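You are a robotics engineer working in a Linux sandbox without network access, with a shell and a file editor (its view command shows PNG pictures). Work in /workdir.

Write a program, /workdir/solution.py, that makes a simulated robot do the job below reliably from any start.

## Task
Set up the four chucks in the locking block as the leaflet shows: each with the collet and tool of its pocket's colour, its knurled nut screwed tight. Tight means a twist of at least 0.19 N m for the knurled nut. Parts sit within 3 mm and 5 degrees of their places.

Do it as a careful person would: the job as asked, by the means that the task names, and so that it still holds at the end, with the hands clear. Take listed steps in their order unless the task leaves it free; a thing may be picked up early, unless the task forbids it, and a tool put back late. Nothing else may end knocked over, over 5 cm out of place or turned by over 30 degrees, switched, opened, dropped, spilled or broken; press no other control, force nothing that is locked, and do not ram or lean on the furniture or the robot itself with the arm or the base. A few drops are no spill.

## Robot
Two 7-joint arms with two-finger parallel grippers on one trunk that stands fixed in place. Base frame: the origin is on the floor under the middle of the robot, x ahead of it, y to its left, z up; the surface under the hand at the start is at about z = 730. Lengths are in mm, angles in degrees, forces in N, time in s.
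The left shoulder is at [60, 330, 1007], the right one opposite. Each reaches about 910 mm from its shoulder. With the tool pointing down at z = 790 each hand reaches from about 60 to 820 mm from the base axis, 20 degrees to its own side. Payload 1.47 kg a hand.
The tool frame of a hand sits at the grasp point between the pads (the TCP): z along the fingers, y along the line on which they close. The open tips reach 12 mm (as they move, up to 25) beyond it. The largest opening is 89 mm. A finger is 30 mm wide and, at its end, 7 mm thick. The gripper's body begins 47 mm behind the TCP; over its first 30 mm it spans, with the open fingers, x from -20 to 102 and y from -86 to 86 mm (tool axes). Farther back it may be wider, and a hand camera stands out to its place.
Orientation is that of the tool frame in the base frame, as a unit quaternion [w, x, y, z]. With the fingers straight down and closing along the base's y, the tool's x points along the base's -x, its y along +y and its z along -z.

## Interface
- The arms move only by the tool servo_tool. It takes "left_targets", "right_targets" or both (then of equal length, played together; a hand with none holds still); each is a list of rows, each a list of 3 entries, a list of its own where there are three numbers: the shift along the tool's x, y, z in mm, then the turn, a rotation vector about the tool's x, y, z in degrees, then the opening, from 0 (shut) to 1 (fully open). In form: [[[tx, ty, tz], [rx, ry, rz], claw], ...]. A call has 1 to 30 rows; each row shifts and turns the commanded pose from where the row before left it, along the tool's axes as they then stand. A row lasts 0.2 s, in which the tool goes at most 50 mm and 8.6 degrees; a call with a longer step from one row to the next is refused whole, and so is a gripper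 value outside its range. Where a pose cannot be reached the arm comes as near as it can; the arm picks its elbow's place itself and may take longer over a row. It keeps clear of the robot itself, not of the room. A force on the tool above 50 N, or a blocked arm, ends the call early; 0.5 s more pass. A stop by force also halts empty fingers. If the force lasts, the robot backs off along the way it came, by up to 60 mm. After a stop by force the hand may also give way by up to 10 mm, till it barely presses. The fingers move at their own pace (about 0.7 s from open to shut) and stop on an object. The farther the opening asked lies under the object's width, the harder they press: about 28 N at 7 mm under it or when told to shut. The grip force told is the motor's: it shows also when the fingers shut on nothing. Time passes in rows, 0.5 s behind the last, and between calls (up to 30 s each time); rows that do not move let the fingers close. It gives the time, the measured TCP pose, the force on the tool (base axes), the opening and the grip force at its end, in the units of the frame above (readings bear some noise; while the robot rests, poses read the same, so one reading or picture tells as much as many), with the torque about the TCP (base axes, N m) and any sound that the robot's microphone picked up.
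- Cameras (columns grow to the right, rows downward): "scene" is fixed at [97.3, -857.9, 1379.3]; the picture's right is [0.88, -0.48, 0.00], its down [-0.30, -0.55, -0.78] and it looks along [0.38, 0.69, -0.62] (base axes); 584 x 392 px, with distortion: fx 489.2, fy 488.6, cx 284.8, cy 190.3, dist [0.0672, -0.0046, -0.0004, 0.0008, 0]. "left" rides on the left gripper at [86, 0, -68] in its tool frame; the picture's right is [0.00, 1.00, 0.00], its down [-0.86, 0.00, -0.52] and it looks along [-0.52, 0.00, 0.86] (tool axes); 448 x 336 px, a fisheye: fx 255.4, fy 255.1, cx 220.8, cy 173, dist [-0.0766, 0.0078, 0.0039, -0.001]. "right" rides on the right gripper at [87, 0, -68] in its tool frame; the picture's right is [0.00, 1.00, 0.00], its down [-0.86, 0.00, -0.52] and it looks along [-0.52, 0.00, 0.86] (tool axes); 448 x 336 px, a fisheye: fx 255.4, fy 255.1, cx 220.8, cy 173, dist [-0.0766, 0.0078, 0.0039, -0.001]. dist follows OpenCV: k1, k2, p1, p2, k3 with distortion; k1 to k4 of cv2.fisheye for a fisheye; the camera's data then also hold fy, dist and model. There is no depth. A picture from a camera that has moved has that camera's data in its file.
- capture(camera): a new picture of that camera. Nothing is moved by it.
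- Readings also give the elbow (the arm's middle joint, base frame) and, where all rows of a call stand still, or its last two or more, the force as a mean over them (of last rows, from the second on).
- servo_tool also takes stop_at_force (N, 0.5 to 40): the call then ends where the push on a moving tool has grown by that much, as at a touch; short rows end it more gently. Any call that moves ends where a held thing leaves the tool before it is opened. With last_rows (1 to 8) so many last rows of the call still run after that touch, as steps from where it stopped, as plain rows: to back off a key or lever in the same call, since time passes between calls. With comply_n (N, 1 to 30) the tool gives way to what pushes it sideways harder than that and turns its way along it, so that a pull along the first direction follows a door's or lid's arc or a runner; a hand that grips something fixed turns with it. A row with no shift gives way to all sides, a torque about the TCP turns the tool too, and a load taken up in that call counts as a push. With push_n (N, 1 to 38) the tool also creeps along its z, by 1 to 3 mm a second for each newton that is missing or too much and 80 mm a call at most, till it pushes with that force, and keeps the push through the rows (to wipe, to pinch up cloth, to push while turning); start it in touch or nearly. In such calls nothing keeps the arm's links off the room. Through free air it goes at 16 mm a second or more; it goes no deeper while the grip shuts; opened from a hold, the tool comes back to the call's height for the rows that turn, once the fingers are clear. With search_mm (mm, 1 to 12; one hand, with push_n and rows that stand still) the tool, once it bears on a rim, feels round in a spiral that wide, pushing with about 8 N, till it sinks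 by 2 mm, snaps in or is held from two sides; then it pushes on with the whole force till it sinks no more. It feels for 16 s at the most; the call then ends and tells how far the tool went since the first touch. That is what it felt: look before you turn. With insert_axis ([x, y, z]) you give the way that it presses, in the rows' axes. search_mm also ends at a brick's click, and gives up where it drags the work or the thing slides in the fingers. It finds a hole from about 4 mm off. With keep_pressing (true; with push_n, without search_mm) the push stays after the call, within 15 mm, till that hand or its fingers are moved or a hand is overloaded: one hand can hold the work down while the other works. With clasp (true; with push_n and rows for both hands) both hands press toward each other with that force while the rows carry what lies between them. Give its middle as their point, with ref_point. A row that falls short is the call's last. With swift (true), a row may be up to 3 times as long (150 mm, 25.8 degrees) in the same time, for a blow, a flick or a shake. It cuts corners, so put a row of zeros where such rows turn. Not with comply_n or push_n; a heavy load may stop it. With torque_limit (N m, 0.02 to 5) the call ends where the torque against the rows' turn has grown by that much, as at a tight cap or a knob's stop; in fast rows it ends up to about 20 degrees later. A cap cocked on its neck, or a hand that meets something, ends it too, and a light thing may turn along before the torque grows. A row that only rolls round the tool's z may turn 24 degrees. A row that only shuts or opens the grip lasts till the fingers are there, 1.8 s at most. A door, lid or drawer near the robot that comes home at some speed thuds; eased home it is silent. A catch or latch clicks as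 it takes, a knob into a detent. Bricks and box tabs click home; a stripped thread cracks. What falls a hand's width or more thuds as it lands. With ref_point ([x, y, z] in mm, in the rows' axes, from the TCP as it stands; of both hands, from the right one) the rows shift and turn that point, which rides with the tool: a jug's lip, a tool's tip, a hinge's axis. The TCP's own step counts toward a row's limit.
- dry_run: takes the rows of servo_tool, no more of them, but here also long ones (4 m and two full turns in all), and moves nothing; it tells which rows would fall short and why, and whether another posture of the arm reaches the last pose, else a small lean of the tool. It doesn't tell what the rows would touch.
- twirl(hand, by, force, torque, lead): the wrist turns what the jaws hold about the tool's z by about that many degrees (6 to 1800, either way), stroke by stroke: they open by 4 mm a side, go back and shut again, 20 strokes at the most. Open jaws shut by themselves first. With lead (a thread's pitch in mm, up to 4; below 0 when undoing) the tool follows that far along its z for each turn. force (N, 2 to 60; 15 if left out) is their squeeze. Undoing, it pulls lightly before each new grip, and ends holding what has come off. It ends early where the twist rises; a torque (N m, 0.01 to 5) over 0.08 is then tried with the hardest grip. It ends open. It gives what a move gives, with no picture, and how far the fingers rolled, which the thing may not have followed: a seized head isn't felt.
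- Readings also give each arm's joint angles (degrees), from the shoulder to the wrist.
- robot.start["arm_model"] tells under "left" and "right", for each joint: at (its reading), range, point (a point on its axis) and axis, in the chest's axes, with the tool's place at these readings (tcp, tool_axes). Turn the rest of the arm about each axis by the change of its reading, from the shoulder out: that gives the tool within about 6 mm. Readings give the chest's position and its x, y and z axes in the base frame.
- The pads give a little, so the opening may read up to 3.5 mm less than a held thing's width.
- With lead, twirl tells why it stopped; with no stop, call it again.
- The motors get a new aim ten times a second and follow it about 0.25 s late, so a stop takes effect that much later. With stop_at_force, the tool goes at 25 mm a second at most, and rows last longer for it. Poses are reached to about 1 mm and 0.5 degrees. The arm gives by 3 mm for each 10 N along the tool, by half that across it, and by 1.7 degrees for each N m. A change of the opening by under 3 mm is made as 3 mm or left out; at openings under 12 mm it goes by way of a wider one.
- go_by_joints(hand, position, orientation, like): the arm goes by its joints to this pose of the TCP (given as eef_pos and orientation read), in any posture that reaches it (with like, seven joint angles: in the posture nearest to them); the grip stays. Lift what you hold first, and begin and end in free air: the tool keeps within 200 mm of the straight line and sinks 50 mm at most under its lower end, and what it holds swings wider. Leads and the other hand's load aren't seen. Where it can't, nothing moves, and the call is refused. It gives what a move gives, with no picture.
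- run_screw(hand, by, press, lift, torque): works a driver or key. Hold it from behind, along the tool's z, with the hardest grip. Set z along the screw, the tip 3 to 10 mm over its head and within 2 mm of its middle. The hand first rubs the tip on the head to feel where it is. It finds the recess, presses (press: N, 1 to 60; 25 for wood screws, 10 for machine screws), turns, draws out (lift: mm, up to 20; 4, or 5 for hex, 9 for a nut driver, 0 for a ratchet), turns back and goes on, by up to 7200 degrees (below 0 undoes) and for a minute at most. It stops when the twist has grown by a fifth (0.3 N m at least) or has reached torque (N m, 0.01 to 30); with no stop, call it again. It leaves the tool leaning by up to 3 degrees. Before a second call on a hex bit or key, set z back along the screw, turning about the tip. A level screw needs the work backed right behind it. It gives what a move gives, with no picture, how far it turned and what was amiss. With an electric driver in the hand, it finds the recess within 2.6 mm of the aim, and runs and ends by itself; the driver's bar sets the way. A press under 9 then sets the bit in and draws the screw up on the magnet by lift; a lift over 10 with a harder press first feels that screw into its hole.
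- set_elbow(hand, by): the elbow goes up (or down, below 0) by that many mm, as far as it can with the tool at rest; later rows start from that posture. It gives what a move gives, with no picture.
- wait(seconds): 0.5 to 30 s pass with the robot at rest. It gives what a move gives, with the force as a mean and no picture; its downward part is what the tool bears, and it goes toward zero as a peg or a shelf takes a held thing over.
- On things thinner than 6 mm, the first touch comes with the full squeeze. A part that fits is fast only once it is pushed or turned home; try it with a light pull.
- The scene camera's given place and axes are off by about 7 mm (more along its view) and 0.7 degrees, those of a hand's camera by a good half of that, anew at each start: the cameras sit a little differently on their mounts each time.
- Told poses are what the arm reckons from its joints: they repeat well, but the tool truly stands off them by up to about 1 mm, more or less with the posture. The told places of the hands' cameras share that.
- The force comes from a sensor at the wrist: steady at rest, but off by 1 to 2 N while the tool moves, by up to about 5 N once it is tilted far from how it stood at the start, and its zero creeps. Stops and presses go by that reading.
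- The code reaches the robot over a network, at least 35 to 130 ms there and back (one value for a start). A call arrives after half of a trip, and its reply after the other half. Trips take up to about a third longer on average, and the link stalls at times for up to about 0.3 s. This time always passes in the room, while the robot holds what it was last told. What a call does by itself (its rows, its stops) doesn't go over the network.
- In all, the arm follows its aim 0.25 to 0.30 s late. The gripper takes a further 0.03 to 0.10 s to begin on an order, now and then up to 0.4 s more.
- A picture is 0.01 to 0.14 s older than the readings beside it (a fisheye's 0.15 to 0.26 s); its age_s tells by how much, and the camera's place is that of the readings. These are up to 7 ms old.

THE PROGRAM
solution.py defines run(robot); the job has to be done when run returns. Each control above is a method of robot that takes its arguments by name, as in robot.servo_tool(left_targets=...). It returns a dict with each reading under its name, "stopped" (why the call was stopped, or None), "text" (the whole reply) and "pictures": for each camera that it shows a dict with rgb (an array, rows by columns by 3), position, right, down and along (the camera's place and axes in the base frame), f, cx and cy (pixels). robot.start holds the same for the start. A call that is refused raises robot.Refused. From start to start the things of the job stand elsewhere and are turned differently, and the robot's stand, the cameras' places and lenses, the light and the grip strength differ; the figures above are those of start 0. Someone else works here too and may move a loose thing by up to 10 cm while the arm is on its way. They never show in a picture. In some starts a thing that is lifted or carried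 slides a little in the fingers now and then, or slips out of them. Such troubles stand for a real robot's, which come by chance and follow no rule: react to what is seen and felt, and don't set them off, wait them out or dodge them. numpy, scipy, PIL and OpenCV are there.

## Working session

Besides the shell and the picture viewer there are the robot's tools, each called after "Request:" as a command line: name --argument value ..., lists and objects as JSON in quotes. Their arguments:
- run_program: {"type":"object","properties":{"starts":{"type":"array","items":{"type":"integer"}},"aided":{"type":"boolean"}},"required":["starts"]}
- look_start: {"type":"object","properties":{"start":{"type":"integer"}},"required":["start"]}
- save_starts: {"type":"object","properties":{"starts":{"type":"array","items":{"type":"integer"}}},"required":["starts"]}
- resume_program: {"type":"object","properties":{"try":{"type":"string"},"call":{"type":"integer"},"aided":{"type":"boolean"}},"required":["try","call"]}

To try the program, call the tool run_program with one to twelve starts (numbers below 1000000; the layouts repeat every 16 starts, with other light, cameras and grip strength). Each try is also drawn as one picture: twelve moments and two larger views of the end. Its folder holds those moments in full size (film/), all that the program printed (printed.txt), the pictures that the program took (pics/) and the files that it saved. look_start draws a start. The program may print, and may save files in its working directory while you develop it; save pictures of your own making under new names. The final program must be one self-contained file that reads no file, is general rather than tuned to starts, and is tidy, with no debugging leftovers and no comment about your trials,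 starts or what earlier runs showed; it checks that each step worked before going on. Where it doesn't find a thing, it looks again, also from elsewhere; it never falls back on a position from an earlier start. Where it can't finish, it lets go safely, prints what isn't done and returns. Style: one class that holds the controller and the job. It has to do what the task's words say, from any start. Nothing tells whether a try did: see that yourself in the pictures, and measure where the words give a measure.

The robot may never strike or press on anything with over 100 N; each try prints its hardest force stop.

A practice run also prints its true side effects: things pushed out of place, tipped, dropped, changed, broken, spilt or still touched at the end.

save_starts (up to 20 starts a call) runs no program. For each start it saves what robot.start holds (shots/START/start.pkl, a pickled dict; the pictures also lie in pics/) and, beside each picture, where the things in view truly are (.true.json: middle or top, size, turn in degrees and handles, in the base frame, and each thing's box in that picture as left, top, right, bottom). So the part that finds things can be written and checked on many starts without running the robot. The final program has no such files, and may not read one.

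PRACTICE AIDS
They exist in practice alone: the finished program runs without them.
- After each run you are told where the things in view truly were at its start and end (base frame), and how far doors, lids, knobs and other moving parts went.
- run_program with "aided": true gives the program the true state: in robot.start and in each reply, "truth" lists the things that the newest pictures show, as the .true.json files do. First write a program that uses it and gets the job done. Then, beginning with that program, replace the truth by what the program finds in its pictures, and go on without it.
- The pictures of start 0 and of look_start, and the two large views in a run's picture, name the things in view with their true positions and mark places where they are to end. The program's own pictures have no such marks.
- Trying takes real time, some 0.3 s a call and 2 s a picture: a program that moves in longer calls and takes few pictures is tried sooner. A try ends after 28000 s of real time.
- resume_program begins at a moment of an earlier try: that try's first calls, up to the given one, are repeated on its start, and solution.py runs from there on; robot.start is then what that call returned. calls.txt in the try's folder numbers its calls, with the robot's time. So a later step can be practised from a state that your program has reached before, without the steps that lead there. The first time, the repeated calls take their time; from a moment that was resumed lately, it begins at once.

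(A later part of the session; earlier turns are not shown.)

```bash
cd /workdir/src; cat s2_see.py
```

```text
def fixture_contour():
    """The edges of the fixtures' tops, as points with tangents."""
    pieces = []
    for x0, x1, y0, y1, z, _, _ in (BOARD, BLOCK, STAND, STRIP, RACK):
        pieces += [line((x, y0, z), (x, y1, z), (y1 - y0) // 16) for x in (x0, x1)]
        pieces += [line((x0, y, z), (x1, y, z), (x1 - x0) // 12) for y in (y0, y1)]
    for x, y in POCKETS:
        rim = circle((x, y, BLOCK_TOP), 15.8, 24)
        pieces += [rim[np.abs(rim[:, 0]) < 12], line((-29, y - 17, BLOCK_TOP), (-29, y + 17, BLOCK_TOP), 6)]
        pieces += [line((-31, y + side, BLOCK_TOP), (-37, y + side, BLOCK_TOP), 2) for side in (-20, 20)]
    pieces += [circle((x, y, STAND_TOP), 16.2, 12) for x, y in STAND_HOLES]
    return np.vstack(pieces)


def fixture_backdrop(view, leaflet):
    """For each pixel, how far off the bare table, fixture or leaflet is, and what it looks like there."""
    origin = view.eye[:3, 3]
    rays = view.rays.reshape(-1, 3) @ view.eye[:3, :3].T.astype(np.float32) + np.float32(1e-9)
    depth = np.float32(TABLE_TOP - origin[2]) / np.minimum(rays[:, 2], -0.05)
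    look = np.full(len(rays), TABLE, np.uint8)
    for box in FIXTURES:
        skin = box_skin((box[0], box[2], TABLE_TOP), (box[1], box[3], box[4]), 60)
        near = np.flatnonzero(cv2.dilate(hull_mask(view, [skin]).astype(np.uint8), None, iterations=2))
        distance, on_top = cast_on_box(box, origin, rays[near])
        first = distance < depth[near]
        depth[near[first]], look[near[first]] = distance[first], np.where(on_top[first], box[5], box[6])
    x, y, z = (origin.astype(np.float32) + depth[:, None] * rays).T
    (x0, y0), (x1, y1) = TABLE_EDGES
    look[(x < x0 + 5) | (x > x1) | (y < y0 + 5) | (y > y1 - 5)] = UNKNOWN
    for holes, top, radius, inside in ((POCKETS, BLOCK_TOP, 15.8, BLACK), (STAND_HOLES, STAND_TOP, 16.2, UNKNOWN),
                                       (STRIP_HOLES, STRIP[4], 10.7, FLANK), (RACK_HOLES, RACK[4], 6, UNKNOWN)):
        level = np.flatnonzero(np.abs(z - top) < 0.1)
        for hole in holes:
            look[level[np.hypot(x[level] - hole[0], y[level] - hole[1]) < radius]] = inside
    for colour, (_, middle) in enumerate(POCKETS):
        look[(np.abs(y - middle) < 20) & (np.abs(x + 35) < 6) & (z > BLOCK_TOP - 30) & (z < BLOCK_TOP + 1)] = colour
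    if leaflet is not None:
        local, heading = carried(inverse(leaflet), origin), rays @ leaflet[:3, :3].astype(np.float32)
        distance = -local[0] / np.maximum(heading[:, 0], 1e-3)
        across, up = local[1] + distance * heading[:, 1], local[2] + distance * heading[:, 2]
        met = (distance > 0) & (distance < depth) & (np.abs(across) < LEAFLET.width / 2 + 5) & (up < LEAFLET.length)
        depth[met], look[met] = distance[met], UNKNOWN
    return depth.reshape(view.clear.shape), look.reshape(view.clear.shape)


def sprite(view, part):
    """The pixels round a part in a view, with its depth and look at each."""
    cloud = carried(part.pose, skin_of(part.model, 8.0))
    where = np.nonzero(cv2.dilate(hull_mask(view, [cloud]).astype(np.uint8), None))
    eye = inverse(part.pose) @ view.eye
    return (where,) + cast_on_part(part.model, eye[:3, 3], view.rays[where] @ eye[:3, :3].T, part.slots_known)


def tints(rgb, wood):
    """Brightness and two hue ratios of colours, as logarithms and against the colour of the board."""
    ratio = np.log((rgb + np.float32(12)) / (np.float32(wood) + 12))
    return ratio @ np.array([[1 / 3, 1, 0], [1 / 3, -1, 1], [1 / 3, 0, -1]], np.float32)


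def make_view(hand, picture, width):
    """A picture with its lens, the told place of its camera and the pixels that the fingers leave clear."""
    rgb = np.ascontiguousarray(picture['rgb'], np.uint8)
    mount = pose(picture['position'])
    mount[:3, :3] = Rotation.from_matrix(np.column_stack([picture[k] for k in ('right', 'down', 'along')])).as_matrix()
    lens = (picture['f'], picture['fy']), (picture['cx'], picture['cy']), tuple(picture['dist'])
    smooth = (cv2.GaussianBlur(rgb.astype(np.float32), (0, 0), 0.8) * 256).astype(np.uint16)
    return Record(hand=hand, rgb=rgb, smooth=smooth, mount=mount, lens=lens, width=width,
                  rays=lens_rays(lens, rgb.shape[:2]))


def clear_pixels(view, tool, margin):
    """Where a picture shows neither the hand's own fingers nor the dark rim of the lens."""
    clouds = [carried(tool, box_skin(low, high, 12)) for low, high in finger_boxes(view.width)]
    hidden = hull_mask(view, clouds).astype(np.uint8)
    hidden[-12:] = 1
    hidden[view.rays[..., 2] < 0.52] = 1
    hidden[0] = hidden[:, [0, -1]] = 1
    return 1 - cv2.dilate(hidden, None, iterations=margin)


def likeness(view, wood):
    """For each material, ten times the log likelihood of each pixel."""
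    tint = np.moveaxis(tints(view.smooth / np.float32(256), wood), -1, 0)
    density = np.full((UNKNOWN + 1,) + view.clear.shape, 1, np.float32)
    for material, middle, spread in TINTS:
        square = sum(((t - m) / s) ** 2 for t, m, s in zip(tint, middle, spread))
        density[material] += (1 + square / 6) ** -4.5 / np.float32(np.prod(spread))
    return (10 * np.log(density)).astype(np.int8)


def stage(view, parts):
    """Set how strongly each pixel speaks for each material of a part, over the fixtures and the given parts."""
    depth, look = view.bare_depth.copy(), view.bare_look.copy()
    sprites = {}
    for part in parts:
        key = part.pose.tobytes()
        where, distance, met = sprites[key] = view.sprites.get(key) or sprite(view, part)
        first = distance < depth[where]
        depth[where], look[where] = np.where(first, distance, depth[where]), np.where(first, met, look[where])
    expected = view.like[:TABLE].max(0) - FULL_EVIDENCE
    for shift in ((0, 0), (2, 0), (-2, 0), (0, 2), (0, -2)):
        expected = np.maximum(expected, np.take_along_axis(view.like, np.roll(look, shift, (0, 1))[None], 0)[0])
    view.evidence = np.maximum(view.like[:TABLE] - expected, -FULL_EVIDENCE)
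    view.open_to = np.where((look != UNKNOWN) & (view.clear > 0), depth + 3, 0).astype(np.float16)
    view.depth, view.sprites = depth.astype(np.float16), sprites


def pixels_in_sight(view, points):
    """Rows and columns of points, and whether the view has anything to say about each."""
    columns, rows = np.moveaxis(np.rint(project(view, points)).astype(np.int32), -1, 0)
    rows, columns = rows.clip(0, view.clear.shape[0] - 1), columns.clip(0, view.clear.shape[1] - 1)
    offset = points - view.eye[:3, 3]
    return rows, columns, np.einsum('...k,...k', offset, offset) < view.open_to[rows, columns].astype(np.float32) ** 2


@lru_cache(None)
def aspects(model, count=200):
    """What is seen of a part from every third degree off its axis: points, their materials and the area of each."""
    length, step = length_of(model), 0.5 if model[0] == 'tool' else 1.0
    radius = max(r for r, _, _ in OUTLINES[model])
    reach = np.hypot(radius, length / 2)
    plane = grid(np.arange(-reach, reach, step), np.arange(step / 2 - radius, radius, step), [200])
    points, materials, areas = [], [], []
    for angle in range(0, 181, 3):
        frame = pose(UP * length / 2) @ turned('y', angle)
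        origins, rays = carried(frame, plane), np.tile(-frame[:3, 2], (len(plane), 1))
        depth, look = cast_on_part(model, origins, rays, slots=False)
        met = np.flatnonzero(look != UNKNOWN)
        chosen = met[(np.arange(count) * 0.618034 % 1 * len(met)).astype(int)]
        points.append((origins + depth.clip(0, 400)[:, None] * rays)[chosen] - UP * PATCH_HEIGHT[model[0]])
        materials.append(look[chosen])
        areas.append(len(met) * step * step / count)
    return np.float32(points), np.array(materials), np.array(areas)


def weigh(model, patches, axes, views, count=200):
    """For many placings of a part: the area that speaks for it less that against it, and the area in sight."""
    points, materials, areas = aspects(model)
    score, sight, total = np.zeros(len(axes)), np.zeros(len(axes)), 1e-9
    for view in views:
        toward = unit(view.eye[:3, 3] - patches)
        aspect = np.rint(angle_between(toward, axes) / 3).astype(int)
        side = unit(np.cross(axes, toward))
        frames = np.stack([np.cross(side, axes), side, axes], 1)
        rows, columns, seen = pixels_in_sight(view, points[aspect, :count] @ frames + patches[:, None])
        weight = 1 / max(np.linalg.norm(view.eye[:3, 3] - patches[0]), 150)
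        area = weight * areas[aspect] * points.shape[1] / count
        score += area * (view.evidence[materials[aspect, :count], rows, columns] * seen).sum(1) / FULL_EVIDENCE
        sight += area * seen.sum(1)
        total += weight
    return score / total, sight / total


def best_views(views, point, count):
    """The nearest views in which neither the fingers nor a fixture hide a point."""
    showing = []
    for view in views:
        row, column, _ = pixels_in_sight(view, point + 8 * UP)
        distance = np.linalg.norm(view.eye[:3, 3] - point - 8 * UP)
        if view.clear[row, column] and view.bare_depth[row, column] > distance - 3:
            showing.append((distance, view))
    return [view for _, view in sorted(showing, key=lambda pair: pair[0])[:count]]


def map_cells(points):
    """The cells of a height map in which points lie."""
    cells = ((points[..., :2] - MAP_CORNER.astype(points.dtype)) / MAP_CELL + 0.5).astype(np.int32)
    return cells[..., 0].clip(0, MAP_SHAPE[0] - 1), cells[..., 1].clip(0, MAP_SHAPE[1] - 1)


@lru_cache(None)
def fixture_map():
    """The heights of the table and the fixtures, with their holes open."""
    x, y = (np.indices(MAP_SHAPE).T * MAP_CELL + MAP_CORNER).T
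    height = np.full(MAP_SHAPE, TABLE_TOP, np.float32)
    for x0, x1, y0, y1, top, _, _ in FIXTURES:
        height[(x >= x0) & (x <= x1) & (y >= y0) & (y <= y1) & (height < top)] = top
    for holes, radius in ((POCKETS, 17.5), (STAND_HOLES, 17.5), (STRIP_HOLES, 12), (RACK_HOLES, 8)):
        for hole in holes:
            height[np.hypot(x - hole[0], y - hole[1]) < radius] = 0
    return height


@lru_cache(None)
def table_map():
    """The cells of a height map that lie on the table."""
    places = np.moveaxis(np.indices(MAP_SHAPE), 0, -1) * MAP_CELL + MAP_CORNER
    return ((places > TABLE_EDGES[0]) & (places < TABLE_EDGES[1])).all(-1)


def height_over_fixtures(points):
    """How far a cloud of points (or each of many) could sink till it meets the table or a fixture."""
    return (points[..., 2] - fixture_map()[map_cells(points)]).min(-1)


def merit(model, patches, axes, views, count=200):
    """How well many placings of a part fit the views, less a charge for sinking into a fixture or floating."""
    score, sight = weigh(model, patches, axes, views, count)
    side = unit(np.cross(axes, (0.01, 0.02, 1)) + (1e-3, 0, 0))
    skin = (skin_of(model, 8.0) - UP * PATCH_HEIGHT[model[0]]) * (0.9, 0.9, 1)
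    gap = height_over_fixtures(skin @ np.stack([np.cross(side, axes), side, axes], 1) + patches[:, None])
    return score - sight * np.minimum(0.02 * np.maximum(-2 - gap, 0) + 0.01 * np.maximum(gap - 4, 0), 0.3)


def climb(model, patch, axis, views, shift, lean, rounds=10):
    """Improve a part's placing by random tries in ever finer steps."""
    random = np.random.default_rng(0)
    for step in np.geomspace(1, 0.15, rounds):
        noise = random.normal(size=(24, 6)) * step
        noise = np.vstack([np.zeros(6), noise, -noise])
        patches, axes = patch + noise[:, :3] * shift, unit(axis + noise[:, 3:] * np.radians(lean))
        elite = np.argsort(-merit(model, patches, axes, views, 200 if step < 0.4 else 80))[:7]
        patch, axis = patches[elite].mean(0), unit(axes[elite].mean(0))
    return patch, axis


def new_part(model, patch, axis):
    frame = pose_along(patch - PATCH_HEIGHT[model[0]] * axis, axis)
    return Record(model=model, pose=frame, slots_known=False, seated=False, sure=False)


def patch_of(part):
    return carried(part.pose, UP * PATCH_HEIGHT[part.model[0]])


def support(part, views):
    """The area that speaks for a part where it is believed to be, and the area in sight."""
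    return [value[0] for value in weigh(part.model, patch_of(part)[None], part.pose[None, :3, 2], views)]


@lru_cache(None)
def directions(count=90):
    """Unit vectors spread evenly over the sphere."""
    z, angle = np.linspace(1, -1, count), np.arange(count) * 2.399963
    return np.column_stack([np.sqrt(1 - z * z) * np.cos(angle), np.sqrt(1 - z * z) * np.sin(angle), z])


def fit_at(model, seed, views):
    """The best pose of a part with its patch near a point."""
    axes = directions()
    axes = axes[np.argsort(-weigh(model, np.tile(seed, (len(axes), 1)), axes, views, 80)[0])]
    other = axes[angle_between(axes, axes[0]) > 60][0]
    starts = ((UP, 7.0, 0.0), (axes[0], 6.0, 14.0), (other, 6.0, 14.0))
    patches, axes = np.stack([climb(model, seed, axis, views, *steps) for axis, *steps in starts], 1)
    best = np.argmax(merit(model, patches, axes, views) * (1.05, 1, 1))
    return new_part(model, patches[best], axes[best])


def seeds(materials, views):
    """For each material, the points over the table at which the views agree in showing it."""
    xs, ys = [np.arange(low, high, 5) for low, high in zip(*TABLE_EDGES)]
    floor = grid(xs[xs < 300], ys, [0])
    floor[:, 2] = ndimage.grey_closing(fixture_map(), 21)[map_cells(floor)]
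    lifts = np.array([5, 13, 21, 29, 44, 56])
    points = (floor + lifts[:, None, None] * UP).astype(np.float32)
    votes, voters = np.zeros((len(materials),) + points.shape[:2], np.float32), np.full(points.shape[:2], 0.5)
    for view in views:
        rows, columns, seen = pixels_in_sight(view, points)
        votes += (view.evidence[:, rows, columns][materials] > FULL_EVIDENCE / 2) * seen
        voters += seen
    found = {}
    for material, vote in zip(materials, votes):
        share = (vote / voters * (voters > 2)).reshape(len(lifts), -1, len(ys))
        share = ndimage.gaussian_filter(share, (0, 1, 1) if material != BLACK else (0, 2, 2))
        peaks = np.flatnonzero((share == ndimage.maximum_filter(share, (3, 7, 7))) & (share > 0.15))
        peaks = peaks[np.argsort(-share.ravel()[peaks])][:16 if material == BLACK else 3]
        found[material] = points.reshape(-1, 3)[peaks].astype(float)
    return found
```

```bash
cd /workdir/src; cat s3_fine.py s3_plan.py
```

```text
@lru_cache(None)
def rims_of(model, slots):
    """The circles at the corners of a part's outline, and the edges of a chuck's slots."""
    rims = np.vstack([circle(z * UP, r, int(2 * r) + 8) for r, z in sorted({v[:2] for v in OUTLINES[model]}) if r > 2])
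    if model[0] != 'chuck' or not slots:
        return rims
    rims = rims[(np.hypot(rims[:, 0], rims[:, 1]) < 17) | (np.abs(rims[:, 1]) > SLOT_HALF_WIDTH)]
    walls = [line((x * 15, y * SLOT_HALF_WIDTH, z), (x * 21, y * SLOT_HALF_WIDTH, z), 4)
             for x, y, z in product((1, -1), (1, -1), (48.4, 64.4))]
    walls += [line((x * 21.5, y * SLOT_HALF_WIDTH, z), (x * 21.5, y * SLOT_HALF_WIDTH, z + 5), 2)
              for x, y, z in product((1, -1), (1, -1), (48.4, 59.4))]
    return np.vstack([rims] + walls)


def contour_of(part, view):
    """The rims and flanks of a part that a view shows, as points with tangents in the site."""
    eye = (inverse(part.pose) @ view.eye)[:3, 3]
    pieces, outline = [rims_of(part.model, part.slots_known)], OUTLINES[part.model]
    for (r0, z0, _), (r1, z1, _) in zip(outline, outline[1:]):
        if z1 - z0 > 3:
            cosine = (r0 + (r1 - r0) / (z1 - z0) * (eye[2] - z0)) / (np.hypot(eye[0], eye[1]) + 1e-9)
            for side in (1, -1) if abs(cosine) < 1 else ():
                angle = np.arctan2(eye[1], eye[0]) + side * np.arccos(cosine)
                radial = np.array([np.cos(angle), np.sin(angle), 0])
                pieces.append(line(r0 * radial + z0 * UP, r1 * radial + z1 * UP, int((z1 - z0) / 3)))
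    contour = np.vstack(pieces)
    if part.model[0] == 'chuck' and part.slots_known:
        contour = contour[(np.abs(contour[:, 0]) < 21.6) | (np.abs(contour[:, 1]) > SLOT_HALF_WIDTH)]
    distance = np.linalg.norm(contour[:, :3] - eye, axis=1)
    shown = cast_on_part(part.model, eye, unit(contour[:, :3] - eye), part.slots_known)[0] > distance - 1.5
    contour = np.hstack([carried(part.pose, contour[:, :3]), contour[:, 3:] @ part.pose[:3, :3].T])
    rows, columns, _ = pixels_in_sight(view, contour[:, :3])
    return contour[shown & (view.clear[rows, columns] > 0) & (view.depth[rows, columns] > distance - 5)]


def moved(part, frame):
    return Record(**{**vars(part), 'pose': frame})


def polish(part, views, slack, axes=None, reaches=(4, 3, 2, 1.5)):
    """Fit a part's pose to the edges in views, and tell which share of its contour has an edge on it.

    Slack is how far the pose may be off: three shifts and three turns, in the given axes or the site's.
    """
    pivot = pose(patch_of(part))
    pivot[:3, :3] = np.eye(3) if axes is None else axes[:3, :3]
    first, slack = inverse(pivot) @ part.pose, np.array(slack, float)
    values, share = np.zeros(6), 0.0

    def change(values):
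        return pivot @ pose(values[:3] * slack[:3], values[3:] * slack[3:])

    for reach in reaches:
        contours = [contour_of(part, view) for view in views]
        matches = [(view, *matched_edges(view, contour, reach)) for view, contour in zip(views, contours) if len(contour)]
        if not matches:
            break
        back = inverse(change(values))

        def misses(values):
            shift = change(values) @ back
            return np.concatenate([edge_misses(view, carried(shift, points), *rest) for view, points, *rest in matches])

        miss = misses(values)
        slopes = np.column_stack([(misses(values + step) - miss) / 0.01 for step in np.eye(6) * 0.01])
        step = np.zeros(6)
        for _ in range(5):
            weights = 0.5 / (1 + ((miss + slopes @ step) / (0.3 * reach)) ** 2)
            step = -np.linalg.solve(slopes.T * weights @ slopes + np.eye(6), slopes.T * weights @ miss + values)
        values = values + step
        part = moved(part, change(values) @ first)
        share = np.sum(np.exp(-(miss + slopes @ step) ** 2)) / sum(map(len, contours))
    return part, share


def slot_scores(part, view, angles):
    """For some turns of a chuck about its axis: how well the edges of its flange agree with a view's."""
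    band = np.vstack([circle(z * UP, 26, 16)[:, :3] for z in (46, 67)])
    zone = hull_mask(view, [carried(part.pose, band)]) & (view.clear > 0)
    if zone.sum() < 50:
        return np.zeros(len(angles))
    left, top, width, height = cv2.boundingRect(cv2.dilate(zone.astype(np.uint8), None, iterations=3))
    box = np.s_[top:top + height, left:left + width]

    def slopes(shade, blur):
        slope = np.stack(np.gradient(cv2.GaussianBlur(shade, (0, 0), blur)))
        return slope / np.maximum(np.hypot(*slope) / 0.15, 1) * zone[box]

    seen, scores = slopes(np.log(view.rgb[box].mean(2) + 12), 1.0), []
    for angle in angles:
        eye = inverse(part.pose @ turned('z', angle)) @ view.eye
        depth, look = cast_on_part(part.model, eye[:3, 3], view.rays[box].reshape(-1, 3) @ eye[:3, :3].T)
        look = np.where(depth < view.depth[box].ravel() + 3, look, view.bare_look[box].ravel())
        drawn = slopes(SHADES[look].reshape(height, width), 1.3)
        scores.append(np.sum(drawn * (seen - drawn / 4)))
    return np.array(scores)


def with_slots(part, views, trust=0.0):
    """The part with, if it is a chuck, the turn of its slots worked out; trust favours the turn that it has."""
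    if part.model[0] != 'chuck':
        return part
    angles = np.arange(-88, 90, 4)
    scores = sum(slot_scores(part, view, angles) for view in views) - trust * np.minimum(np.abs(angles) / 12, 1)
    part = Record(**{**vars(part), 'pose': part.pose @ turned('z', angles[scores.argmax()]), 'slots_known': True})
    return polish(part, views, (1, 1, 0.1, 0, 0, 3), part.pose, (2, 1.5))[0]


def set_down(part, axis):
    """The part with the given axis, its patch where it was, lowered onto the fixtures."""
    frame = pose_along(patch_of(part) - PATCH_HEIGHT[part.model[0]] * axis, axis, part.pose[:3, 0] + 0.01 * part.pose[:3, 1])
    frame[2, 3] -= height_over_fixtures(carried(frame, skin_of(part.model) * (0.85, 0.85, 1)))
    return moved(part, frame)


def settle(part, views, seats, hops=0):
    """The pose near a part's rough one that fits the views best, and how well; a standing or seated one is favoured.

    While the fit is poor, up to so many random hops from the best pose so far are tried as well.
    """
    fits, random = [], np.random.default_rng(0)

    def consider(start, slack=(4, 4, 4, 15, 15, 15), reaches=(4, 3, 2, 1.5), favour=1.0):
        fit, share = polish(start, views, slack, reaches=reaches)
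        score, sight = support(fit, views)
        fits.append((share * favour * (1 + score / (sight + 1)), fit, share * favour))
        fits.sort(key=lambda entry: -entry[0])

    axes = [part.pose[:3, 2]]
    if part.model[0] == 'nut':
        axes += [-part.pose[:3, 2], -UP] + [carried(turned(a, t), UP) for a in 'xy' for t in (27, -27)]
    elif part.model[0] == 'chuck':
        axes += [-part.pose[:3, 2]]
    for axis in axes:
        consider(new_part(part.model, patch_of(part), axis))
    for rest in [set_down(part, UP)] + [moved(part, seat.pose) for seat in seats]:
        if np.linalg.norm(patch_of(rest) - patch_of(part)) < 10:
            consider(rest, (4, 4, 0.3, 0, 0, 0), favour=1.12)
    for k in range(hops):
        if fits[0][2] > 0.5:
            break
        base = fits[k % 2][1]
        axis = unit((base.pose[:3, 2] if k % 3 else UP) + 0.3 * random.normal(size=3))
        consider(new_part(part.model, patch_of(base) + 4 * random.normal(size=3), axis), reaches=(8, 5, 3, 1.5))
    return fits[0][1:]


def edge_maps(view):
    """For each of eight directions, how clearly an edge runs that way within two pixels of each pixel."""
    shade = np.log(view.smooth.mean(2, dtype=np.float32) / 256 + 12)
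    down, right = np.gradient(shade)
    across = [np.abs(down * np.cos(angle) - right * np.sin(angle)) for angle in np.arange(8) * np.pi / 8]
    return np.stack([cv2.dilate(np.minimum(slope / 0.06, 1), None, iterations=2) for slope in across]) * view.clear


def slides(part, view, count=10):
    """The poses, turned and shifted between the pads, at which a held part's contour meets the most edges."""
    kind, edges, found = KINDS[part.model[0]], edge_maps(view), []
    grip = pose(carried(part.pose, kind.pivot * UP))
    grip[:3, :3] = view.tool[:3, :3]
    shifts = grid(np.arange(-9, 10, 1.5), [0], np.arange(-9, 16, 1.5)) @ grip[:3, :3].T
    for turn in range(-kind.swing, kind.swing + 1, 4):
        start = moved(part, grip @ turned('y', turn) @ inverse(grip) @ part.pose)
        contour = contour_of(start, view)
        dx, dy = (project(view, contour[:, :3] + 0.1 * contour[:, 3:]) - project(view, contour[:, :3])).T
        rows, columns, _ = pixels_in_sight(view, contour[:, :3] + shifts[:, None])
        score = (edges[np.rint(np.arctan2(dy, dx) * 8 / np.pi).astype(int) % 8, rows, columns] - 0.4).sum(1)
        found += [(score[k], moved(part, pose(shifts[k]) @ start.pose)) for k in np.argsort(-score)[:6]]
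    chosen = []
    for _, slid in sorted(found, key=lambda pair: -pair[0]):
        if len(chosen) < count and all(part_gap(slid, other) > 3 for other in chosen):
            chosen.append(slid)
    return chosen


def fit_in_hand(part, view):
    """The pose of a held part and how well it fits: as it is believed to be, unless the view shows that it has slid."""
    def rated(start, slack, reaches):
        fit, share = polish(start, [view], slack, view.tool, reaches)
        count, (score, sight) = len(contour_of(fit, view)), support(fit, [view])
        return share * count / (count + 15) + 0.25 * score / (sight + 20), share, fit

    kept = rated(part, (0.15, 0.5, 0.15, 0.5, 0.1, 1), (3, 2))
    rivals = [rated(start, (1, 0.5, 1.5, 0.5, 2, 2), (6, 3, 2)) for start in [part] + slides(part, view)]
    doubt = 0.002 if part.model[0] == 'chuck' else 0.012
    rivals = [(merit - 0.12 - doubt * min(part_gap(fit, part), 20), share, fit) for merit, share, fit in rivals]
    _, share, fit = max([kept] + rivals, key=lambda rival: rival[0])
    return fit, share


def part_gap(a, b):
    """How far the ends of two placings of a part lie apart."""
    ends = UP * [[0], [max(length_of(a.model), 40)]]
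    return np.linalg.norm(carried(a.pose, ends) - carried(b.pose, ends), axis=1).max()


@lru_cache(None)
def core_of(model):
    """A map by height and radius of what lies well inside a part's material."""
    section = np.zeros((101, 31), np.uint8)
    cv2.fillPoly(section, [np.rint(np.array(OUTLINES[model])[:, :2] + (0, 2)).astype(np.int32)], 1)
    return cv2.erode(section, None, iterations=2)


def coincide(a, b):
    """Whether two parts would fill the same room."""
    for first, second in ((a, b), (b, a)):
        x, y, z = carried(inverse(second.pose) @ first.pose, skin_of(first.model, 4.0)).T
        if core_of(second.model)[(z + 2.5).astype(int).clip(0, 100), (np.hypot(x, y) + 0.5).astype(int).clip(0, 30)].sum() > 5:
            return True
    return a.model == b.model and np.linalg.norm(patch_of(a) - patch_of(b)) < 15


def is_standing(part):
    return angle_between(part.pose[:3, 2], UP) < 2


# ---------------------------------------------------------------------------------------------- room and reach

def raised(frame, by):
    return pose(UP * by) @ frame


def terrain(leaflet, parts):
    """Height maps of all that is on the table, widened for the fingers, for the hand's body and for the arm."""
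    width = LEAFLET.width / 2 + 10 if leaflet is not None else 450
    leaflet = pose((150, 0, TABLE_TOP)) @ turned('y', LEAFLET.lean) if leaflet is None else leaflet
    clouds = [carried(leaflet, grid([-10, 0], np.arange(-width, width, 3), np.arange(0, LEAFLET.length, 3)))]
    cloud = np.vstack(clouds + [carried(part.pose, skin_of(part.model)) for part in parts])
    height = fixture_map().copy()
    np.maximum.at(height, map_cells(cloud), cloud[:, 2])
    fine, wide, far = [cv2.dilate(height, cv2.getStructuringElement(shape, (size, size)))
                       for shape, size in ((cv2.MORPH_CROSS, 3), (cv2.MORPH_ELLIPSE, 11), (cv2.MORPH_RECT, 49))]
    return Record(fine=fine, wide=wide, far=far)


def room_over(height, frames, points):
    """For each of many poses, how far the points that it carries stay over a height map."""
    placed = carried(frames.astype(np.float32), points.astype(np.float32))
    return (placed[..., 2] - height[map_cells(placed)]).min(-1)


@lru_cache(None)
def finger_points(width):
    return np.vstack([box_skin(low, high, 5 if high[2] > finger_tip(width) - 10 else 8)
                      for low, high in finger_boxes(width)])


@lru_cache(None)
def body_points():
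    return np.vstack([box_skin(low, high, 14 if high[2] > -100 else 24) for low, high in BODY_BOXES])


def hand_room(ground, frames, widths):
    """How far the hand could sink from each of many poses, at any of some openings."""
    fingers = np.vstack([finger_points(round(width)) for width in widths])
    return np.minimum(room_over(ground.fine, frames, fingers), room_over(ground.wide, frames, body_points()))


def letting_go(ground, model, seat, places, slack=0.0):
    """For many tool poses at a seat: what it costs to let go there, and how far short of them the hand must stay."""
    width = grip_width(model)
    drop = np.maximum(1 - hand_room(ground, places, (width, width + 9)), 0)
    return np.where(drop <= seat.drop + slack, 1.5 * drop + seat.cost, np.inf), drop


def spare_seat(frame, drop=0.0, cost=0.0):
    return Record(pose=frame, pocket=None, final=False, keyed=False, drop=drop, cost=cost + abs(frame[1, 3]) / 100)


def turns_about_z(first=0.0):
    return np.array([turned('z', first + 15 * k) for k in range(24)])


def turn_angles(frames, frame):
    """By how much each of many poses is turned against one."""
    return np.degrees(np.arccos(np.clip((np.sum(frames[:, :3, :3] * frame[:3, :3], (1, 2)) - 1) / 2, -1, 1)))


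def grip_width(model):
    return KINDS[model[0]].width or 2.0 * OUTLINES[model][1][0]


@lru_cache(None)
def grips(model):
    """The ways to hold a part, the best first: a cost, the hand's slant to the part's axis, its pose on the part."""
    kind, width = KINDS[model[0]], grip_width(model)
    tip, heights, skin = finger_tip(width), np.arange(*kind.zone) + 0.5, skin_of(model, 3.0)
    boxes = [np.sort(box, 0) for box in finger_boxes(width + 1.5) + BODY_BOXES]
    found = []
    for slant, aim, across, deep in product(range(-165, 181, 15), kind.aims, (0, -6, 6, -11, 11), (3, 6, 11)):
        frame = pose(UP * aim) @ turned('y', 180 + slant) @ pose((-across, 0, deep - tip))
        x, _, z = carried(inverse(frame), heights[:, None] * UP).T
        held = np.mean((np.abs(x) < 14) & (z < tip - 1.5) & (z > tip - 38))
        points = carried(inverse(frame), skin)
        if held < 0.2 or any(((points > low - (2, 0, 2)) & (points < high + (2, 0, 2))).all(1).any() for low, high in boxes):
            continue
        cost = abs(slant) / 3 + 15 * (1 - held) + abs(across) * (0.3 if slant == 0 else 0.1) + deep / 50
        found.append((cost + 0.5 * kind.aims.index(aim), slant, frame))
    return sorted(found, key=lambda grip: grip[0])


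def arm_chain(model, joints):
    """For many postures: a point on each joint's axis, the axes, and the tool's pose, in the chest's frame."""
    turn, shift = np.tile(np.eye(3), (len(joints), 1, 1)), np.zeros((len(joints), 3))
    points, axes = [], []
    for axis, point, angles in zip(unit(model['axis']), np.array(model['point']), np.radians(joints - model['at']).T):
        points.append(turn @ point + shift)
        axes.append(turn @ axis)
        turn = turn @ Rotation.from_rotvec(angles[:, None] * axis).as_matrix()
        shift = points[-1] - turn @ point
    tools = np.tile(np.eye(4), (len(joints), 1, 1))
    tools[:, :3, :3], tools[:, :3, 3] = turn @ np.transpose(model['tool_axes']), turn @ np.array(model['tcp']) + shift
    return np.stack(points, 1), np.stack(axes, 1), tools


def arm_postures(model, side, goals, joints=None, rounds=30):
    """Postures with the elbow up for many tool poses in the chest's frame, and whether each gets there."""
    tidy = joints is None
    if tidy:
        outward = goals[:, :3, 3] - 240 * goals[:, :3, 2] - model['point'][0]
        bearing, camera = [np.degrees(np.arctan2(v[:, 1], v[:, 0]))
                           for v in (outward, goals[:, :3, 0] * -goals[:, 2:3, 2] + goals[:, :3, 2] * goals[:, 2:3, 0])]
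        joints = np.tile([0.0, 10, 0, 100, 0, 60, 0], (len(goals), 1))
        joints[:, 0], joints[:, 6] = -side * bearing, (side * ((camera - bearing + 180) % 360 - 180)).clip(-150, 150)
    low, high = np.transpose(model['range'])
    low, high = np.minimum(low + (8, 8, 8, 30, 8, 8, 12), joints), np.maximum(high - (8, 8, 8, 5, 8, 8, 12), joints)
    for left in range(rounds, 0, -1):
        points, axes, tools = arm_chain(model, joints)
        twist = Rotation.from_matrix(goals[:, :3, :3] @ tools[:, :3, :3].transpose(0, 2, 1)).as_rotvec()
        error = np.hstack([(goals - tools)[:, :3, 3] / 300, twist])[..., None]
        rates = np.concatenate([np.cross(axes, tools[:, None, :3, 3] - points) / 300, axes], 2)
        wish = np.radians(joints * (0, 0, -0.5, 0, 0, 0, 0))[..., None] * (tidy and left > 8)
        jacobian = rates.transpose(0, 2, 1)
        step = (rates @ np.linalg.solve(jacobian @ rates + 1e-3 * np.eye(6), error - jacobian @ wish) + wish)[..., 0]
        step *= np.minimum(1, 0.4 / np.abs(step).max(1, keepdims=True).clip(1e-9))
        joints = (joints + np.degrees(step)).clip(low, high)
    return joints, np.linalg.norm(error[..., 0], axis=1) < 0.003


def strain(joints):
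    """A cost for postures that leave the arm little freedom or take it across the trunk."""
    swing, _, twist, elbow, wrist, _, roll = joints.T
    return (np.maximum(np.abs(roll) - 100, 0) / 8 + np.abs(roll) / 90 + np.abs(wrist) / 30 + np.abs(twist) / 10
            + np.maximum(55 - elbow, 0) / 4 + np.maximum(elbow - 150, 0) / 4
            + np.maximum(swing - 55, 0) / 2 + np.maximum(swing - 68, 0) * 4)


def strokes(ground, part):
    """Level strokes of the shut fingers that roll or push a part into the open: a cost, the first and last pose."""
    skin, fingers = carried(part.pose, skin_of(part.model)), finger_points(0)
    alone = np.full(MAP_SHAPE, -1000, np.float32)
    np.maximum.at(alone, map_cells(skin), skin[:, 2])
    alone = cv2.dilate(alone, None)
    clearance = sum(np.minimum(ndimage.distance_transform_edt(free) * MAP_CELL, enough) for free, enough in (
        ((ground.fine < skin[:, 2].min() + 6) & table_map(), 45), (ground.fine < skin[:, 2].min() + 70, 90)))
    middle, steps = skin.mean(0) * (1, 1, 0), np.arange(-70, 71, 2)
    # A part that stands on its head is pushed near the top, so that it tips over.
    depth = 6 if part.pose[2, 2] < -0.9 else 26
    for heading in range(0, 360, 30):
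        ahead, aside = turned('z', heading)[:3, :2].T
        moves = skin + np.arange(0, 31, 5)[:, None, None] * ahead
        gaps = (moves[..., 2] - fixture_map()[map_cells(moves)]).min(1)
        if gaps.min() < gaps[0] - 3:
            continue
        for offset, turn in product((0, -15, 15, -30, 30), range(0, 360, 90)):
            frames = np.tile(turned('z', heading + turn) @ turned('y', 180), (len(steps), 1, 1))
            frames[:, :3, 3] = middle + offset * aside + steps[:, None] * ahead
            on_part, on_ground = -room_over(alone, frames, fingers), 1.5 - hand_room(ground, frames, (0,))
            crest = np.argmax(on_part > on_part.max() - 1)
            lowest = np.maximum.accumulate(on_ground[:crest + 15][::-1])[::-1][:crest + 1]
            level = np.maximum(np.maximum(lowest, on_part[:crest + 1] - 3), on_part.max() - depth)
            first = np.argmin(level + (crest - np.arange(crest + 1)) / 8)
            if level[first] < on_part.max() - 1 and on_part.max() > 0:
                cost = abs(offset) / 5 + 2 * (turn % 180 == 0) - clearance[map_cells(moves[-1])].mean()
                cost -= min(on_part.max() - level[first], 12) / 2 + (on_part.max() - skin[:, 2].max()) / 2
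                yield cost, raised(frames[first], level[first]), raised(frames[len(steps[:crest + 15]) - 1], level[first])


def squared(hold):
    """A part's pose in the tool frame once the pads have brought its axis into the plane between them."""
    grip = carried(hold, UP * np.dot(hold[:3, 2], 15 * UP - hold[:3, 3]))
    frame = pose_along((0, 0, 0), hold[:3, 2] * (1, 0, 1), hold[:3, 0])
    frame[:3, 3] = grip * (1, 0, 1) - frame[:3, 2] * np.dot(grip - hold[:3, 3], hold[:3, 2])
    return frame


def name_of(part):
    kind, colour = part.model
    return kind if colour is None else COLOURS[colour] + ' ' + kind
```

```bash
cd /workdir/src; cat s4_class.py; cat dev_tail.py
```

```text
class ChuckSetter:
    """Finds the parts with the hand cameras and puts them together in the leaflet's order."""

    def __init__(self, robot):
        self.robot = robot
        self.state = dict(robot.start)
        self.arms = robot.start['arm_model']
        self.chest = pose(self.state['chest position'])
        self.chest[:3, :3] = np.transpose(self.state['chest axes'])
        self.opening = {hand: min(self.state[hand + '_width'], FULL_OPENING) for hand in SIDES}
        # Each arm reckons its own place a little differently, so each has its own idea of where the site is.
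        self.site = {hand: pose((500, 0, 742)) for hand in SIDES}
        self.camera_error = {hand: np.zeros(6) for hand in SIDES}
        self.camera_seat = {hand: inverse(self.told_pose(hand)) @ self.start_view(hand).mount for hand in SIDES}
        self.woods = {hand: [] for hand in SIDES}
        self.leaflet = None
        self.parts = []
        self.stacks = [[] for _ in POCKETS]
        self.tight = [False for _ in POCKETS]
        self.load = None
        self.parked = set()
        self.failures = []
        self.jolted = False

    def told_pose(self, hand):
        w, x, y, z = self.state[hand + '_orientation']
        return pose(self.state[hand + '_eef_pos'], Rotation.from_quat([x, y, z, w]).as_rotvec(degrees=True))

    def tool(self, hand):
        return inverse(self.site[hand]) @ self.told_pose(hand)

    def width(self, hand):
        return self.state[hand + '_width']

    def joints(self, hand):
        return np.array(self.state[hand + '_joint angles'])

    def start_view(self, hand):
        return make_view(hand, self.robot.start['pictures'][hand], self.robot.start[hand + '_width'])

    # ------------------------------------------------------------------------------------------ the site

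    def aim(self, view):
        """Place a view's camera in the site by what is known so far."""
        error, mount = self.camera_error[view.hand], inverse(self.site[view.hand]) @ view.mount
        view.eye, view.tool = mount @ pose(error[:3], error[3:]), mount @ inverse(self.camera_seat[view.hand])
        view.clear = clear_pixels(view, view.tool, 2 if error.any() else 12)
        return view

    def read(self, view):
        """Work out what a view would show without any parts, and what its pixels look like."""
        view.bare_depth, view.bare_look = fixture_backdrop(self.aim(view), self.leaflet)
        board, woods = view.rgb[(view.bare_look == WOOD) & (view.clear > 0)], self.woods[view.hand]
        if len(board) > 3000:
            woods.append(np.median(board, 0))
        wood = np.median(woods, 0) if woods else np.array([150.0, 132.0, 102.0])
        if len(board) > 3000:
            wood = wood * np.clip(woods[-1].sum() / wood.sum(), 0.88, 1.2)
        view.like, view.sprites = likeness(view, wood), {}
        stage(view, [])
        return view

    def find_block(self, views):
        """Put the site where the row of colour labels and pockets is; False if the views don't show it."""
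        xs, ys = np.arange(-300, 500, 3), np.arange(-600, 600, 3)
        plane = grid(xs, ys, [BLOCK_TOP])
        maps = np.zeros((BLACK + 1, len(xs), len(ys)), np.float32)
        for view in map(self.aim, views):
            like = likeness(view, np.percentile(view.rgb[..., 1], 80) * np.array([1.12, 1, 0.8]))
            label = np.where(view.clear, like.argmax(0), UNKNOWN).astype(np.uint8)
            for material, layer in enumerate(maps):
                shown = sample(np.float32(label == material), project(view, plane)).reshape(layer.shape)
                np.maximum(layer, cv2.GaussianBlur(shown, (0, 0), 1.2), out=layer)
        marks = [(c, -34, y + dy) for c, (_, y) in enumerate(POCKETS) for dy in (-12, 0, 12)]
        marks += [(BLACK, x, y) for x, y in POCKETS]
        fits = []
        for yaw in range(-20, 21, 2):
            score = sum(np.roll(maps[material], -np.rint(carried(turned('z', yaw), (x, y, 0))[:2] / 3).astype(int),
                                (0, 1)) for material, x, y in marks) / len(marks)
            row, column = np.unravel_index(score.argmax(), score.shape)
            fits.append((score.max(), xs[row], ys[column], yaw))
        score, x, y, yaw = max(fits)
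        if score > 0.45:
            self.site = {hand: site @ pose((x, y, 0), yaw * UP) for hand, site in self.site.items()}
        return score > 0.45

    def calibrate(self, hand, views, height_slack):
        """Fit an arm's site and its camera's mount to the fixtures' edges; tells which share of them then fits."""
        contour, first = fixture_contour(), self.site[hand]
        slack = np.array([10, 10, height_slack, 2, 3, 3, 6, 0.5, 0.5, 0.5])

        def apply(values):
            self.site[hand], self.camera_error[hand] = first @ pose(values[:3], values[3] * UP), values[4:]
            for view in views:
                view.eye = inverse(self.site[hand]) @ view.mount @ pose(values[4:7], values[7:])

        def misses(values):
            apply(values * slack)
            return np.concatenate([edge_misses(view, *found) for view, found in zip(views, edges)] + [values])

        values = np.concatenate([np.zeros(4), self.camera_error[hand]]) / slack
        for reach in (9, 6, 4, 3, 2):
            edges = [matched_edges(view, contour, reach) for view in map(self.aim, views)]
            values = least_squares(misses, values, loss='cauchy', f_scale=reach / 5, max_nfev=8).x
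            apply(values * slack)
        shown = sum(np.count_nonzero(sample(view.clear, project(view, contour[:, :3]))) for view in views)
        return np.exp(-misses(values) ** 2).sum() / max(shown, 1)

    def calibrate_afresh(self, hand, views):
        """Calibrate an arm from the block's rough place, or from places round it till the edges fit."""
        rough = self.site[hand]
        for shift in sorted(grid((0, -10, 10), (0, -10, 10), (0, -10, 10)), key=np.linalg.norm):
            self.site[hand], self.camera_error[hand] = rough @ pose(shift), np.zeros(6)
            if self.calibrate(hand, views, 10.0) > 0.55:
                return
        raise RuntimeError('the pictures of the %s hand do not fit the board' % hand)

    def find_leaflet(self, views):
        """Find the leaning leaflet, which stands in the hands' way behind the board."""
        yaws = np.arange(-20, 21, 2.5)
        places = grid(np.arange(130, 300, 6), np.arange(-240, 241, 12), [TABLE_TOP])
        face = grid([0], np.linspace(-0.49, 0.49, 15) * LEAFLET.width, (8, 25, 60, 120))
        frames = np.array([turned('z', yaw) @ turned('y', LEAFLET.lean) for yaw in yaws])
        points = np.float32(carried(frames, face) + places[:, None, None])
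        score = 0
        for view in views:
            paper = np.maximum(view.like[WHITE], view.like[FLANK]) > view.like[TABLE]
            vote = np.where(paper, 1, -3 * (view.like[TABLE] > 50)) * (view.bare_look == TABLE) * view.clear
            score += sample(np.float32(vote), project(view, points)).sum(2)
        place, yaw = np.unravel_index(score.argmax(), score.shape)
        self.leaflet = pose(places[place]) @ frames[yaw]

    # ------------------------------------------------------------------------------------------ the parts

    def missing(self):
        """The kinds of part of which fewer are known than the job needs."""
        known = [part.model for part in self.parts]
        return [model for model in OUTLINES if known.count(model) < (4 if model[1] is None else 1)]

    def others(self, part):
        return [other for other in self.parts if other is not part]

    def detect(self, views, rivals=()):
        """Add the missing parts that the views show: the plainest first, those whose edges don't fit last."""
        count, rivals, unsure = None, list(rivals), []
        while self.missing() and count != len(self.parts):
            count = len(self.parts)
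            for view in views:
                stage(view, self.parts)
            material = {model: BLACK if model[1] is None else model[1] for model in self.missing()}
            found = seeds(sorted(set(material.values())), views)
            rivals += [fit_at(model, seed, best_views(views, seed, 5))
                       for model in material for seed in found[material[model]] if self.could_be_at(seed)]
            while rivals := self.ranked(rivals, views):
                guess = rivals.pop(0)
                near = best_views(views, patch_of(guess), 6)
                part, share = settle(guess, near, self.final_seats(guess), 30 if guess.model[1] is None else 8)
                score, sight = support(part, near)
                self.log('found', part, share, score, sight)
                part.sure = share > SURE_SHARE
                if part.sure:
                    self.adopt(part, views)
                elif score > 0.5 * sight:
                    unsure.append((share, part))
        for _, part in sorted(unsure, key=lambda pair: -pair[0]):
            self.adopt(part, views)

    def could_be_at(self, point):
        """Whether a point lies before or beside the leaflet, whose pictures show parts too."""
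        behind, across, _ = carried(inverse(self.leaflet), point)
        return behind < -8 or abs(across) > LEAFLET.width / 2 + 30

    def ranked(self, rivals, views):
        """Those of some guesses at missing parts that the views' colours speak for, the strongest first."""
        rivals = [part for part in rivals if part.model in self.missing()]
        supports = [support(part, best_views(views, patch_of(part), 8)) for part in rivals]
        return [rivals[k] for k in np.argsort([-score for score, _ in supports]) if supports[k][0] > 0.25 * supports[k][1]]

    def adopt(self, part, views):
        if part.model in self.missing() and self.could_be_at(patch_of(part)):
            if not any(coincide(part, other) for other in self.parts):
                self.parts.append(with_slots(part, best_views(views, patch_of(part), 6)))
                for view in views:
                    stage(view, self.parts)

    def review(self, views, point=None):
        """Drop the loose parts that new views speak against or that lie round a point, and find them anew."""
        doubtful = []
        for part in [part for part in self.parts if not part.seated]:
            near = best_views(views, patch_of(part), 4)
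            for view in near:
                stage(view, self.others(part))
            score, sight = support(part, near)
            if point is not None and np.linalg.norm(patch_of(part) - point) < 70:
                doubtful.append(part)
            elif len(near) > 1 and sight > 60 and score < 0.12 * sight:
                if polish(part, near, (1, 1, 1, 1, 1, 1), reaches=(3, 2))[1] < PRESENT_SHARE:
                    doubtful.append(part)
        self.parts = [part for part in self.parts if not any(part is other for other in doubtful)]
        self.detect(views, doubtful)

    def confirm(self, part, views):
        """Bring a standing part's pose up to date with new views; False if they don't show it so."""
        for view in views:
            stage(view, self.others(part))
        fit, share = settle(part, views, self.final_seats(part))
        score, sight = support(fit, views)
        self.log('seen', fit, share, score, sight)
        if score <= 0.15 * sight or share < 0.45 or not is_standing(fit):
            return False
        vars(part).update(vars(with_slots(fit, views)), sure=True)
        return True


# ======================= development only =======================
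import pickle as _pk, time as _tm, os as _os, traceback as _tb
np.set_printoptions(suppress=True, linewidth=220, precision=1)
_LOG = open('log.txt', 'w')
import builtins as _b
def print(*a, file=None, flush=None):
    _b.print(*a, file=_LOG, flush=True)
    if file is None: _b.print(*a)
_TN = {'twist drill': 0, 'reamer': 1, 'edge finder': 2, 'spot drill': 3}
def _model(n):
    if n == 'collet chuck': return ('chuck', None)
    if n == 'knurled nut': return ('nut', None)
    if n in _TN: return ('tool', _TN[n])
    if n.endswith(' collet'): return ('collet', COLOURS.index(n.split()[0]))
def centre_of(part): return carried(part.pose, UP * length_of(part.model) / 2)
class Dev(ChuckSetter):
    n = 0; last = None
    def call(self, control, **a):
        self.n += 1
        r = ChuckSetter.call(self, control, **a)
        for h in SIDES:
            if a.get('hand') == h or h + '_targets' in a: self.last = h
        if r.get('stopped') and 'as much as was asked' not in r['stopped']: print('   #%d STOP %s: %s' % (self.n, control, r['stopped'][:150]))
        for k in r:
            if 'sound' in k or 'heard' in k: print('   #%d %s %s' % (self.n, k, r[k]))
        return r
    slipped = (); rnd = None
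    def sweep(self, hand, ground, goal, joints):
        f = '/workdir/dev/slip.txt'
        if self.load and _os.path.exists(f) and not getattr(self.load, 'drawn', False):
            self.load.drawn = True; P = eval(open(f).read()); kind = self.load.part.model[0]
            if self.rnd is None: self.rnd = np.random.default_rng(int(self.site['left'][1, 3] * 1000) % 9973 + P.get('seed', 0))
            if self.slipped.count(kind) < P.get('most', 2) and self.rnd.random() < P.get(kind, 0):
                self.slipped += (kind,); q = self.joints(hand); q = q + (joints - q) * min(self.rnd.uniform(0.1, 1.1), 1)
                ChuckSetter.sweep(self, hand, ground, self.arm_room(hand, ground, q[None])[0][0], q)
                print('SLIP', kind, centre_of(moved(self.load.part, self.tool(hand) @ self.load.hold)), file=_LOG)
                self.opening[hand] = self.width(hand) + 14
                self.servo(hand, [(self.rnd.normal(size=3) * (12, 12, 0), self.rnd.normal(size=3) * 2)] * 2); self.set_fingers(hand, 0.0)
                raise RuntimeError('simulated slip')
        ChuckSetter.sweep(self, hand, ground, goal, joints)
    def snap(self, hand):
        v = ChuckSetter.snap(self, hand); self.lastpic = (self.n, hand); return v
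    def true(self, p):
        T = self.state.get('truth')
        if T is None: return None
        T = T['things'] if isinstance(T, dict) else T
        c = carried(self.site[self.last or 'left'], centre_of(p))
        C = [t for t in T if _model(t['name']) == p.model]
        return min(C, key=lambda t: np.linalg.norm(c - t['centre'])) if C else None
    def err(self, p):
        t = self.true(p); S = self.site[self.last or 'left']; tilt = angle_between(p.pose[:3, 2], UP)
        if t is None: return 'at %s tilt %.0f' % (centre_of(p), tilt)
        W = S @ p.pose; s = 'err %s tilt %.1f/%s' % (carried(S, centre_of(p)) - t['centre'], tilt, t['tilt'])
        if p.model[0] == 'chuck': s += ' spin %.1f' % ((np.degrees(np.arctan2(W[1, 0], W[0, 0])) - t['yaw']) % 180 - 90)
        return s
    def log(self, tag, part, *a):
        h = self.last; s = ''; f = lambda v: ' '.join('%.2f' % x if x < 2 else '%.0f' % x for x in v)
        if part is None:
            print('#%d t%.0f %s' % (self.n, self.state['time_s'], tag), *[x.round(1 if tag != 'noway' else 3).tolist() if isinstance(x, np.ndarray) else x for x in a], file=_LOG); return
        if tag in ('track', 'hold', 'check'):
            d = inverse(self.tool(h))[:3, :3] @ (patch_of(a[0]) - patch_of(part))
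            s = 'mv %s rot %s %s %s' % (d, turn_between(self.tool(h), a[0].pose @ inverse(part.pose) @ self.tool(h)), self.err(a[0]), f(a[1:]))
        elif tag == 'plan':
            m = a[0]; s = 'at %s tilt %.0f %s cost %.0f slant %d open %d -> %s %s' % (centre_of(part), angle_between(part.pose[:3, 2], UP), m.hand, m.cost, m.slant, m.opening, m.seat.pose[:3, 3], m.seat.final)
        elif tag == 'shut': s = 'w %.1f g %.0f' % (self.width(h), self.state[h + '_grip_force'])
        elif tag in ('seen', 'found'): s = '%s %s %s' % (centre_of(part).round(), self.err(part), f(a))
        else: s = ' '.join('%.1f' % x if isinstance(x, float) else str(x) for x in a)
        print('#%d t%.0f %s %s: %s' % (self.n, self.state['time_s'], tag, name_of(part), s), file=self.logfile(), flush=True)
        if tag in ('track', 'hold', 'check', 'seen', 'found'):
            fit = a[0] if tag in ('track', 'hold', 'check') else part
            self.rec.append(dict(tag=tag, pic=self.lastpic, model=part.model, before=part.pose.copy(), after=fit.pose.copy(), true=self.true(fit), width=self.width(h), values=a[fit is not part:],
                                 others=[Record(**vars(p)) for p in self.others(part)], slots=part.slots_known))
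    def logfile(self): return _LOG
    def checkpoint(self, tag):
        d = {k: v for k, v in vars(self).items() if k not in ('robot', 'state', 'rec', 'survey')}; d['state'] = {k: v for k, v in self.state.items() if k != 'pictures'}
        _pk.dump(d, open('ck_%s.pkl' % tag, 'wb')); print('== checkpoint', tag, 'call', self.n, 'cpu %.0f' % _tm.process_time(), file=_LOG)
    def survey(self):
        ChuckSetter.survey(self)
        print('site', {h: s[:3, 3] for h, s in self.site.items()}, self.camera_error, 'leaflet', self.leaflet[:2, 3], 'missing', self.missing(), file=_LOG)
    def advance(self, part):
        self.checkpoint('%04d' % self.n)
        ChuckSetter.advance(self, part)
    def tighten(self, pocket):
        self.checkpoint('%04d' % self.n)
        ChuckSetter.tighten(self, pocket)
def run(robot):
    R = '/workdir/dev/resume.txt'; t0 = _tm.time()
    if _os.path.exists(R) and robot.start['time_s'] > 0:
        J = Dev.__new__(Dev); vars(J).update(_pk.load(open(open(R).read().strip(), 'rb'))); J.robot = robot; J.state.update(robot.start); J.survey = lambda: None
    else: J = Dev(robot)
    J.rec = []
    try: J.run()
    except Exception: print(_tb.format_exc()[-1200:])
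    J.checkpoint('end'); _pk.dump(J.rec, open('rec.pkl', 'wb')); print('real %.0f s' % (_tm.time() - t0))
```

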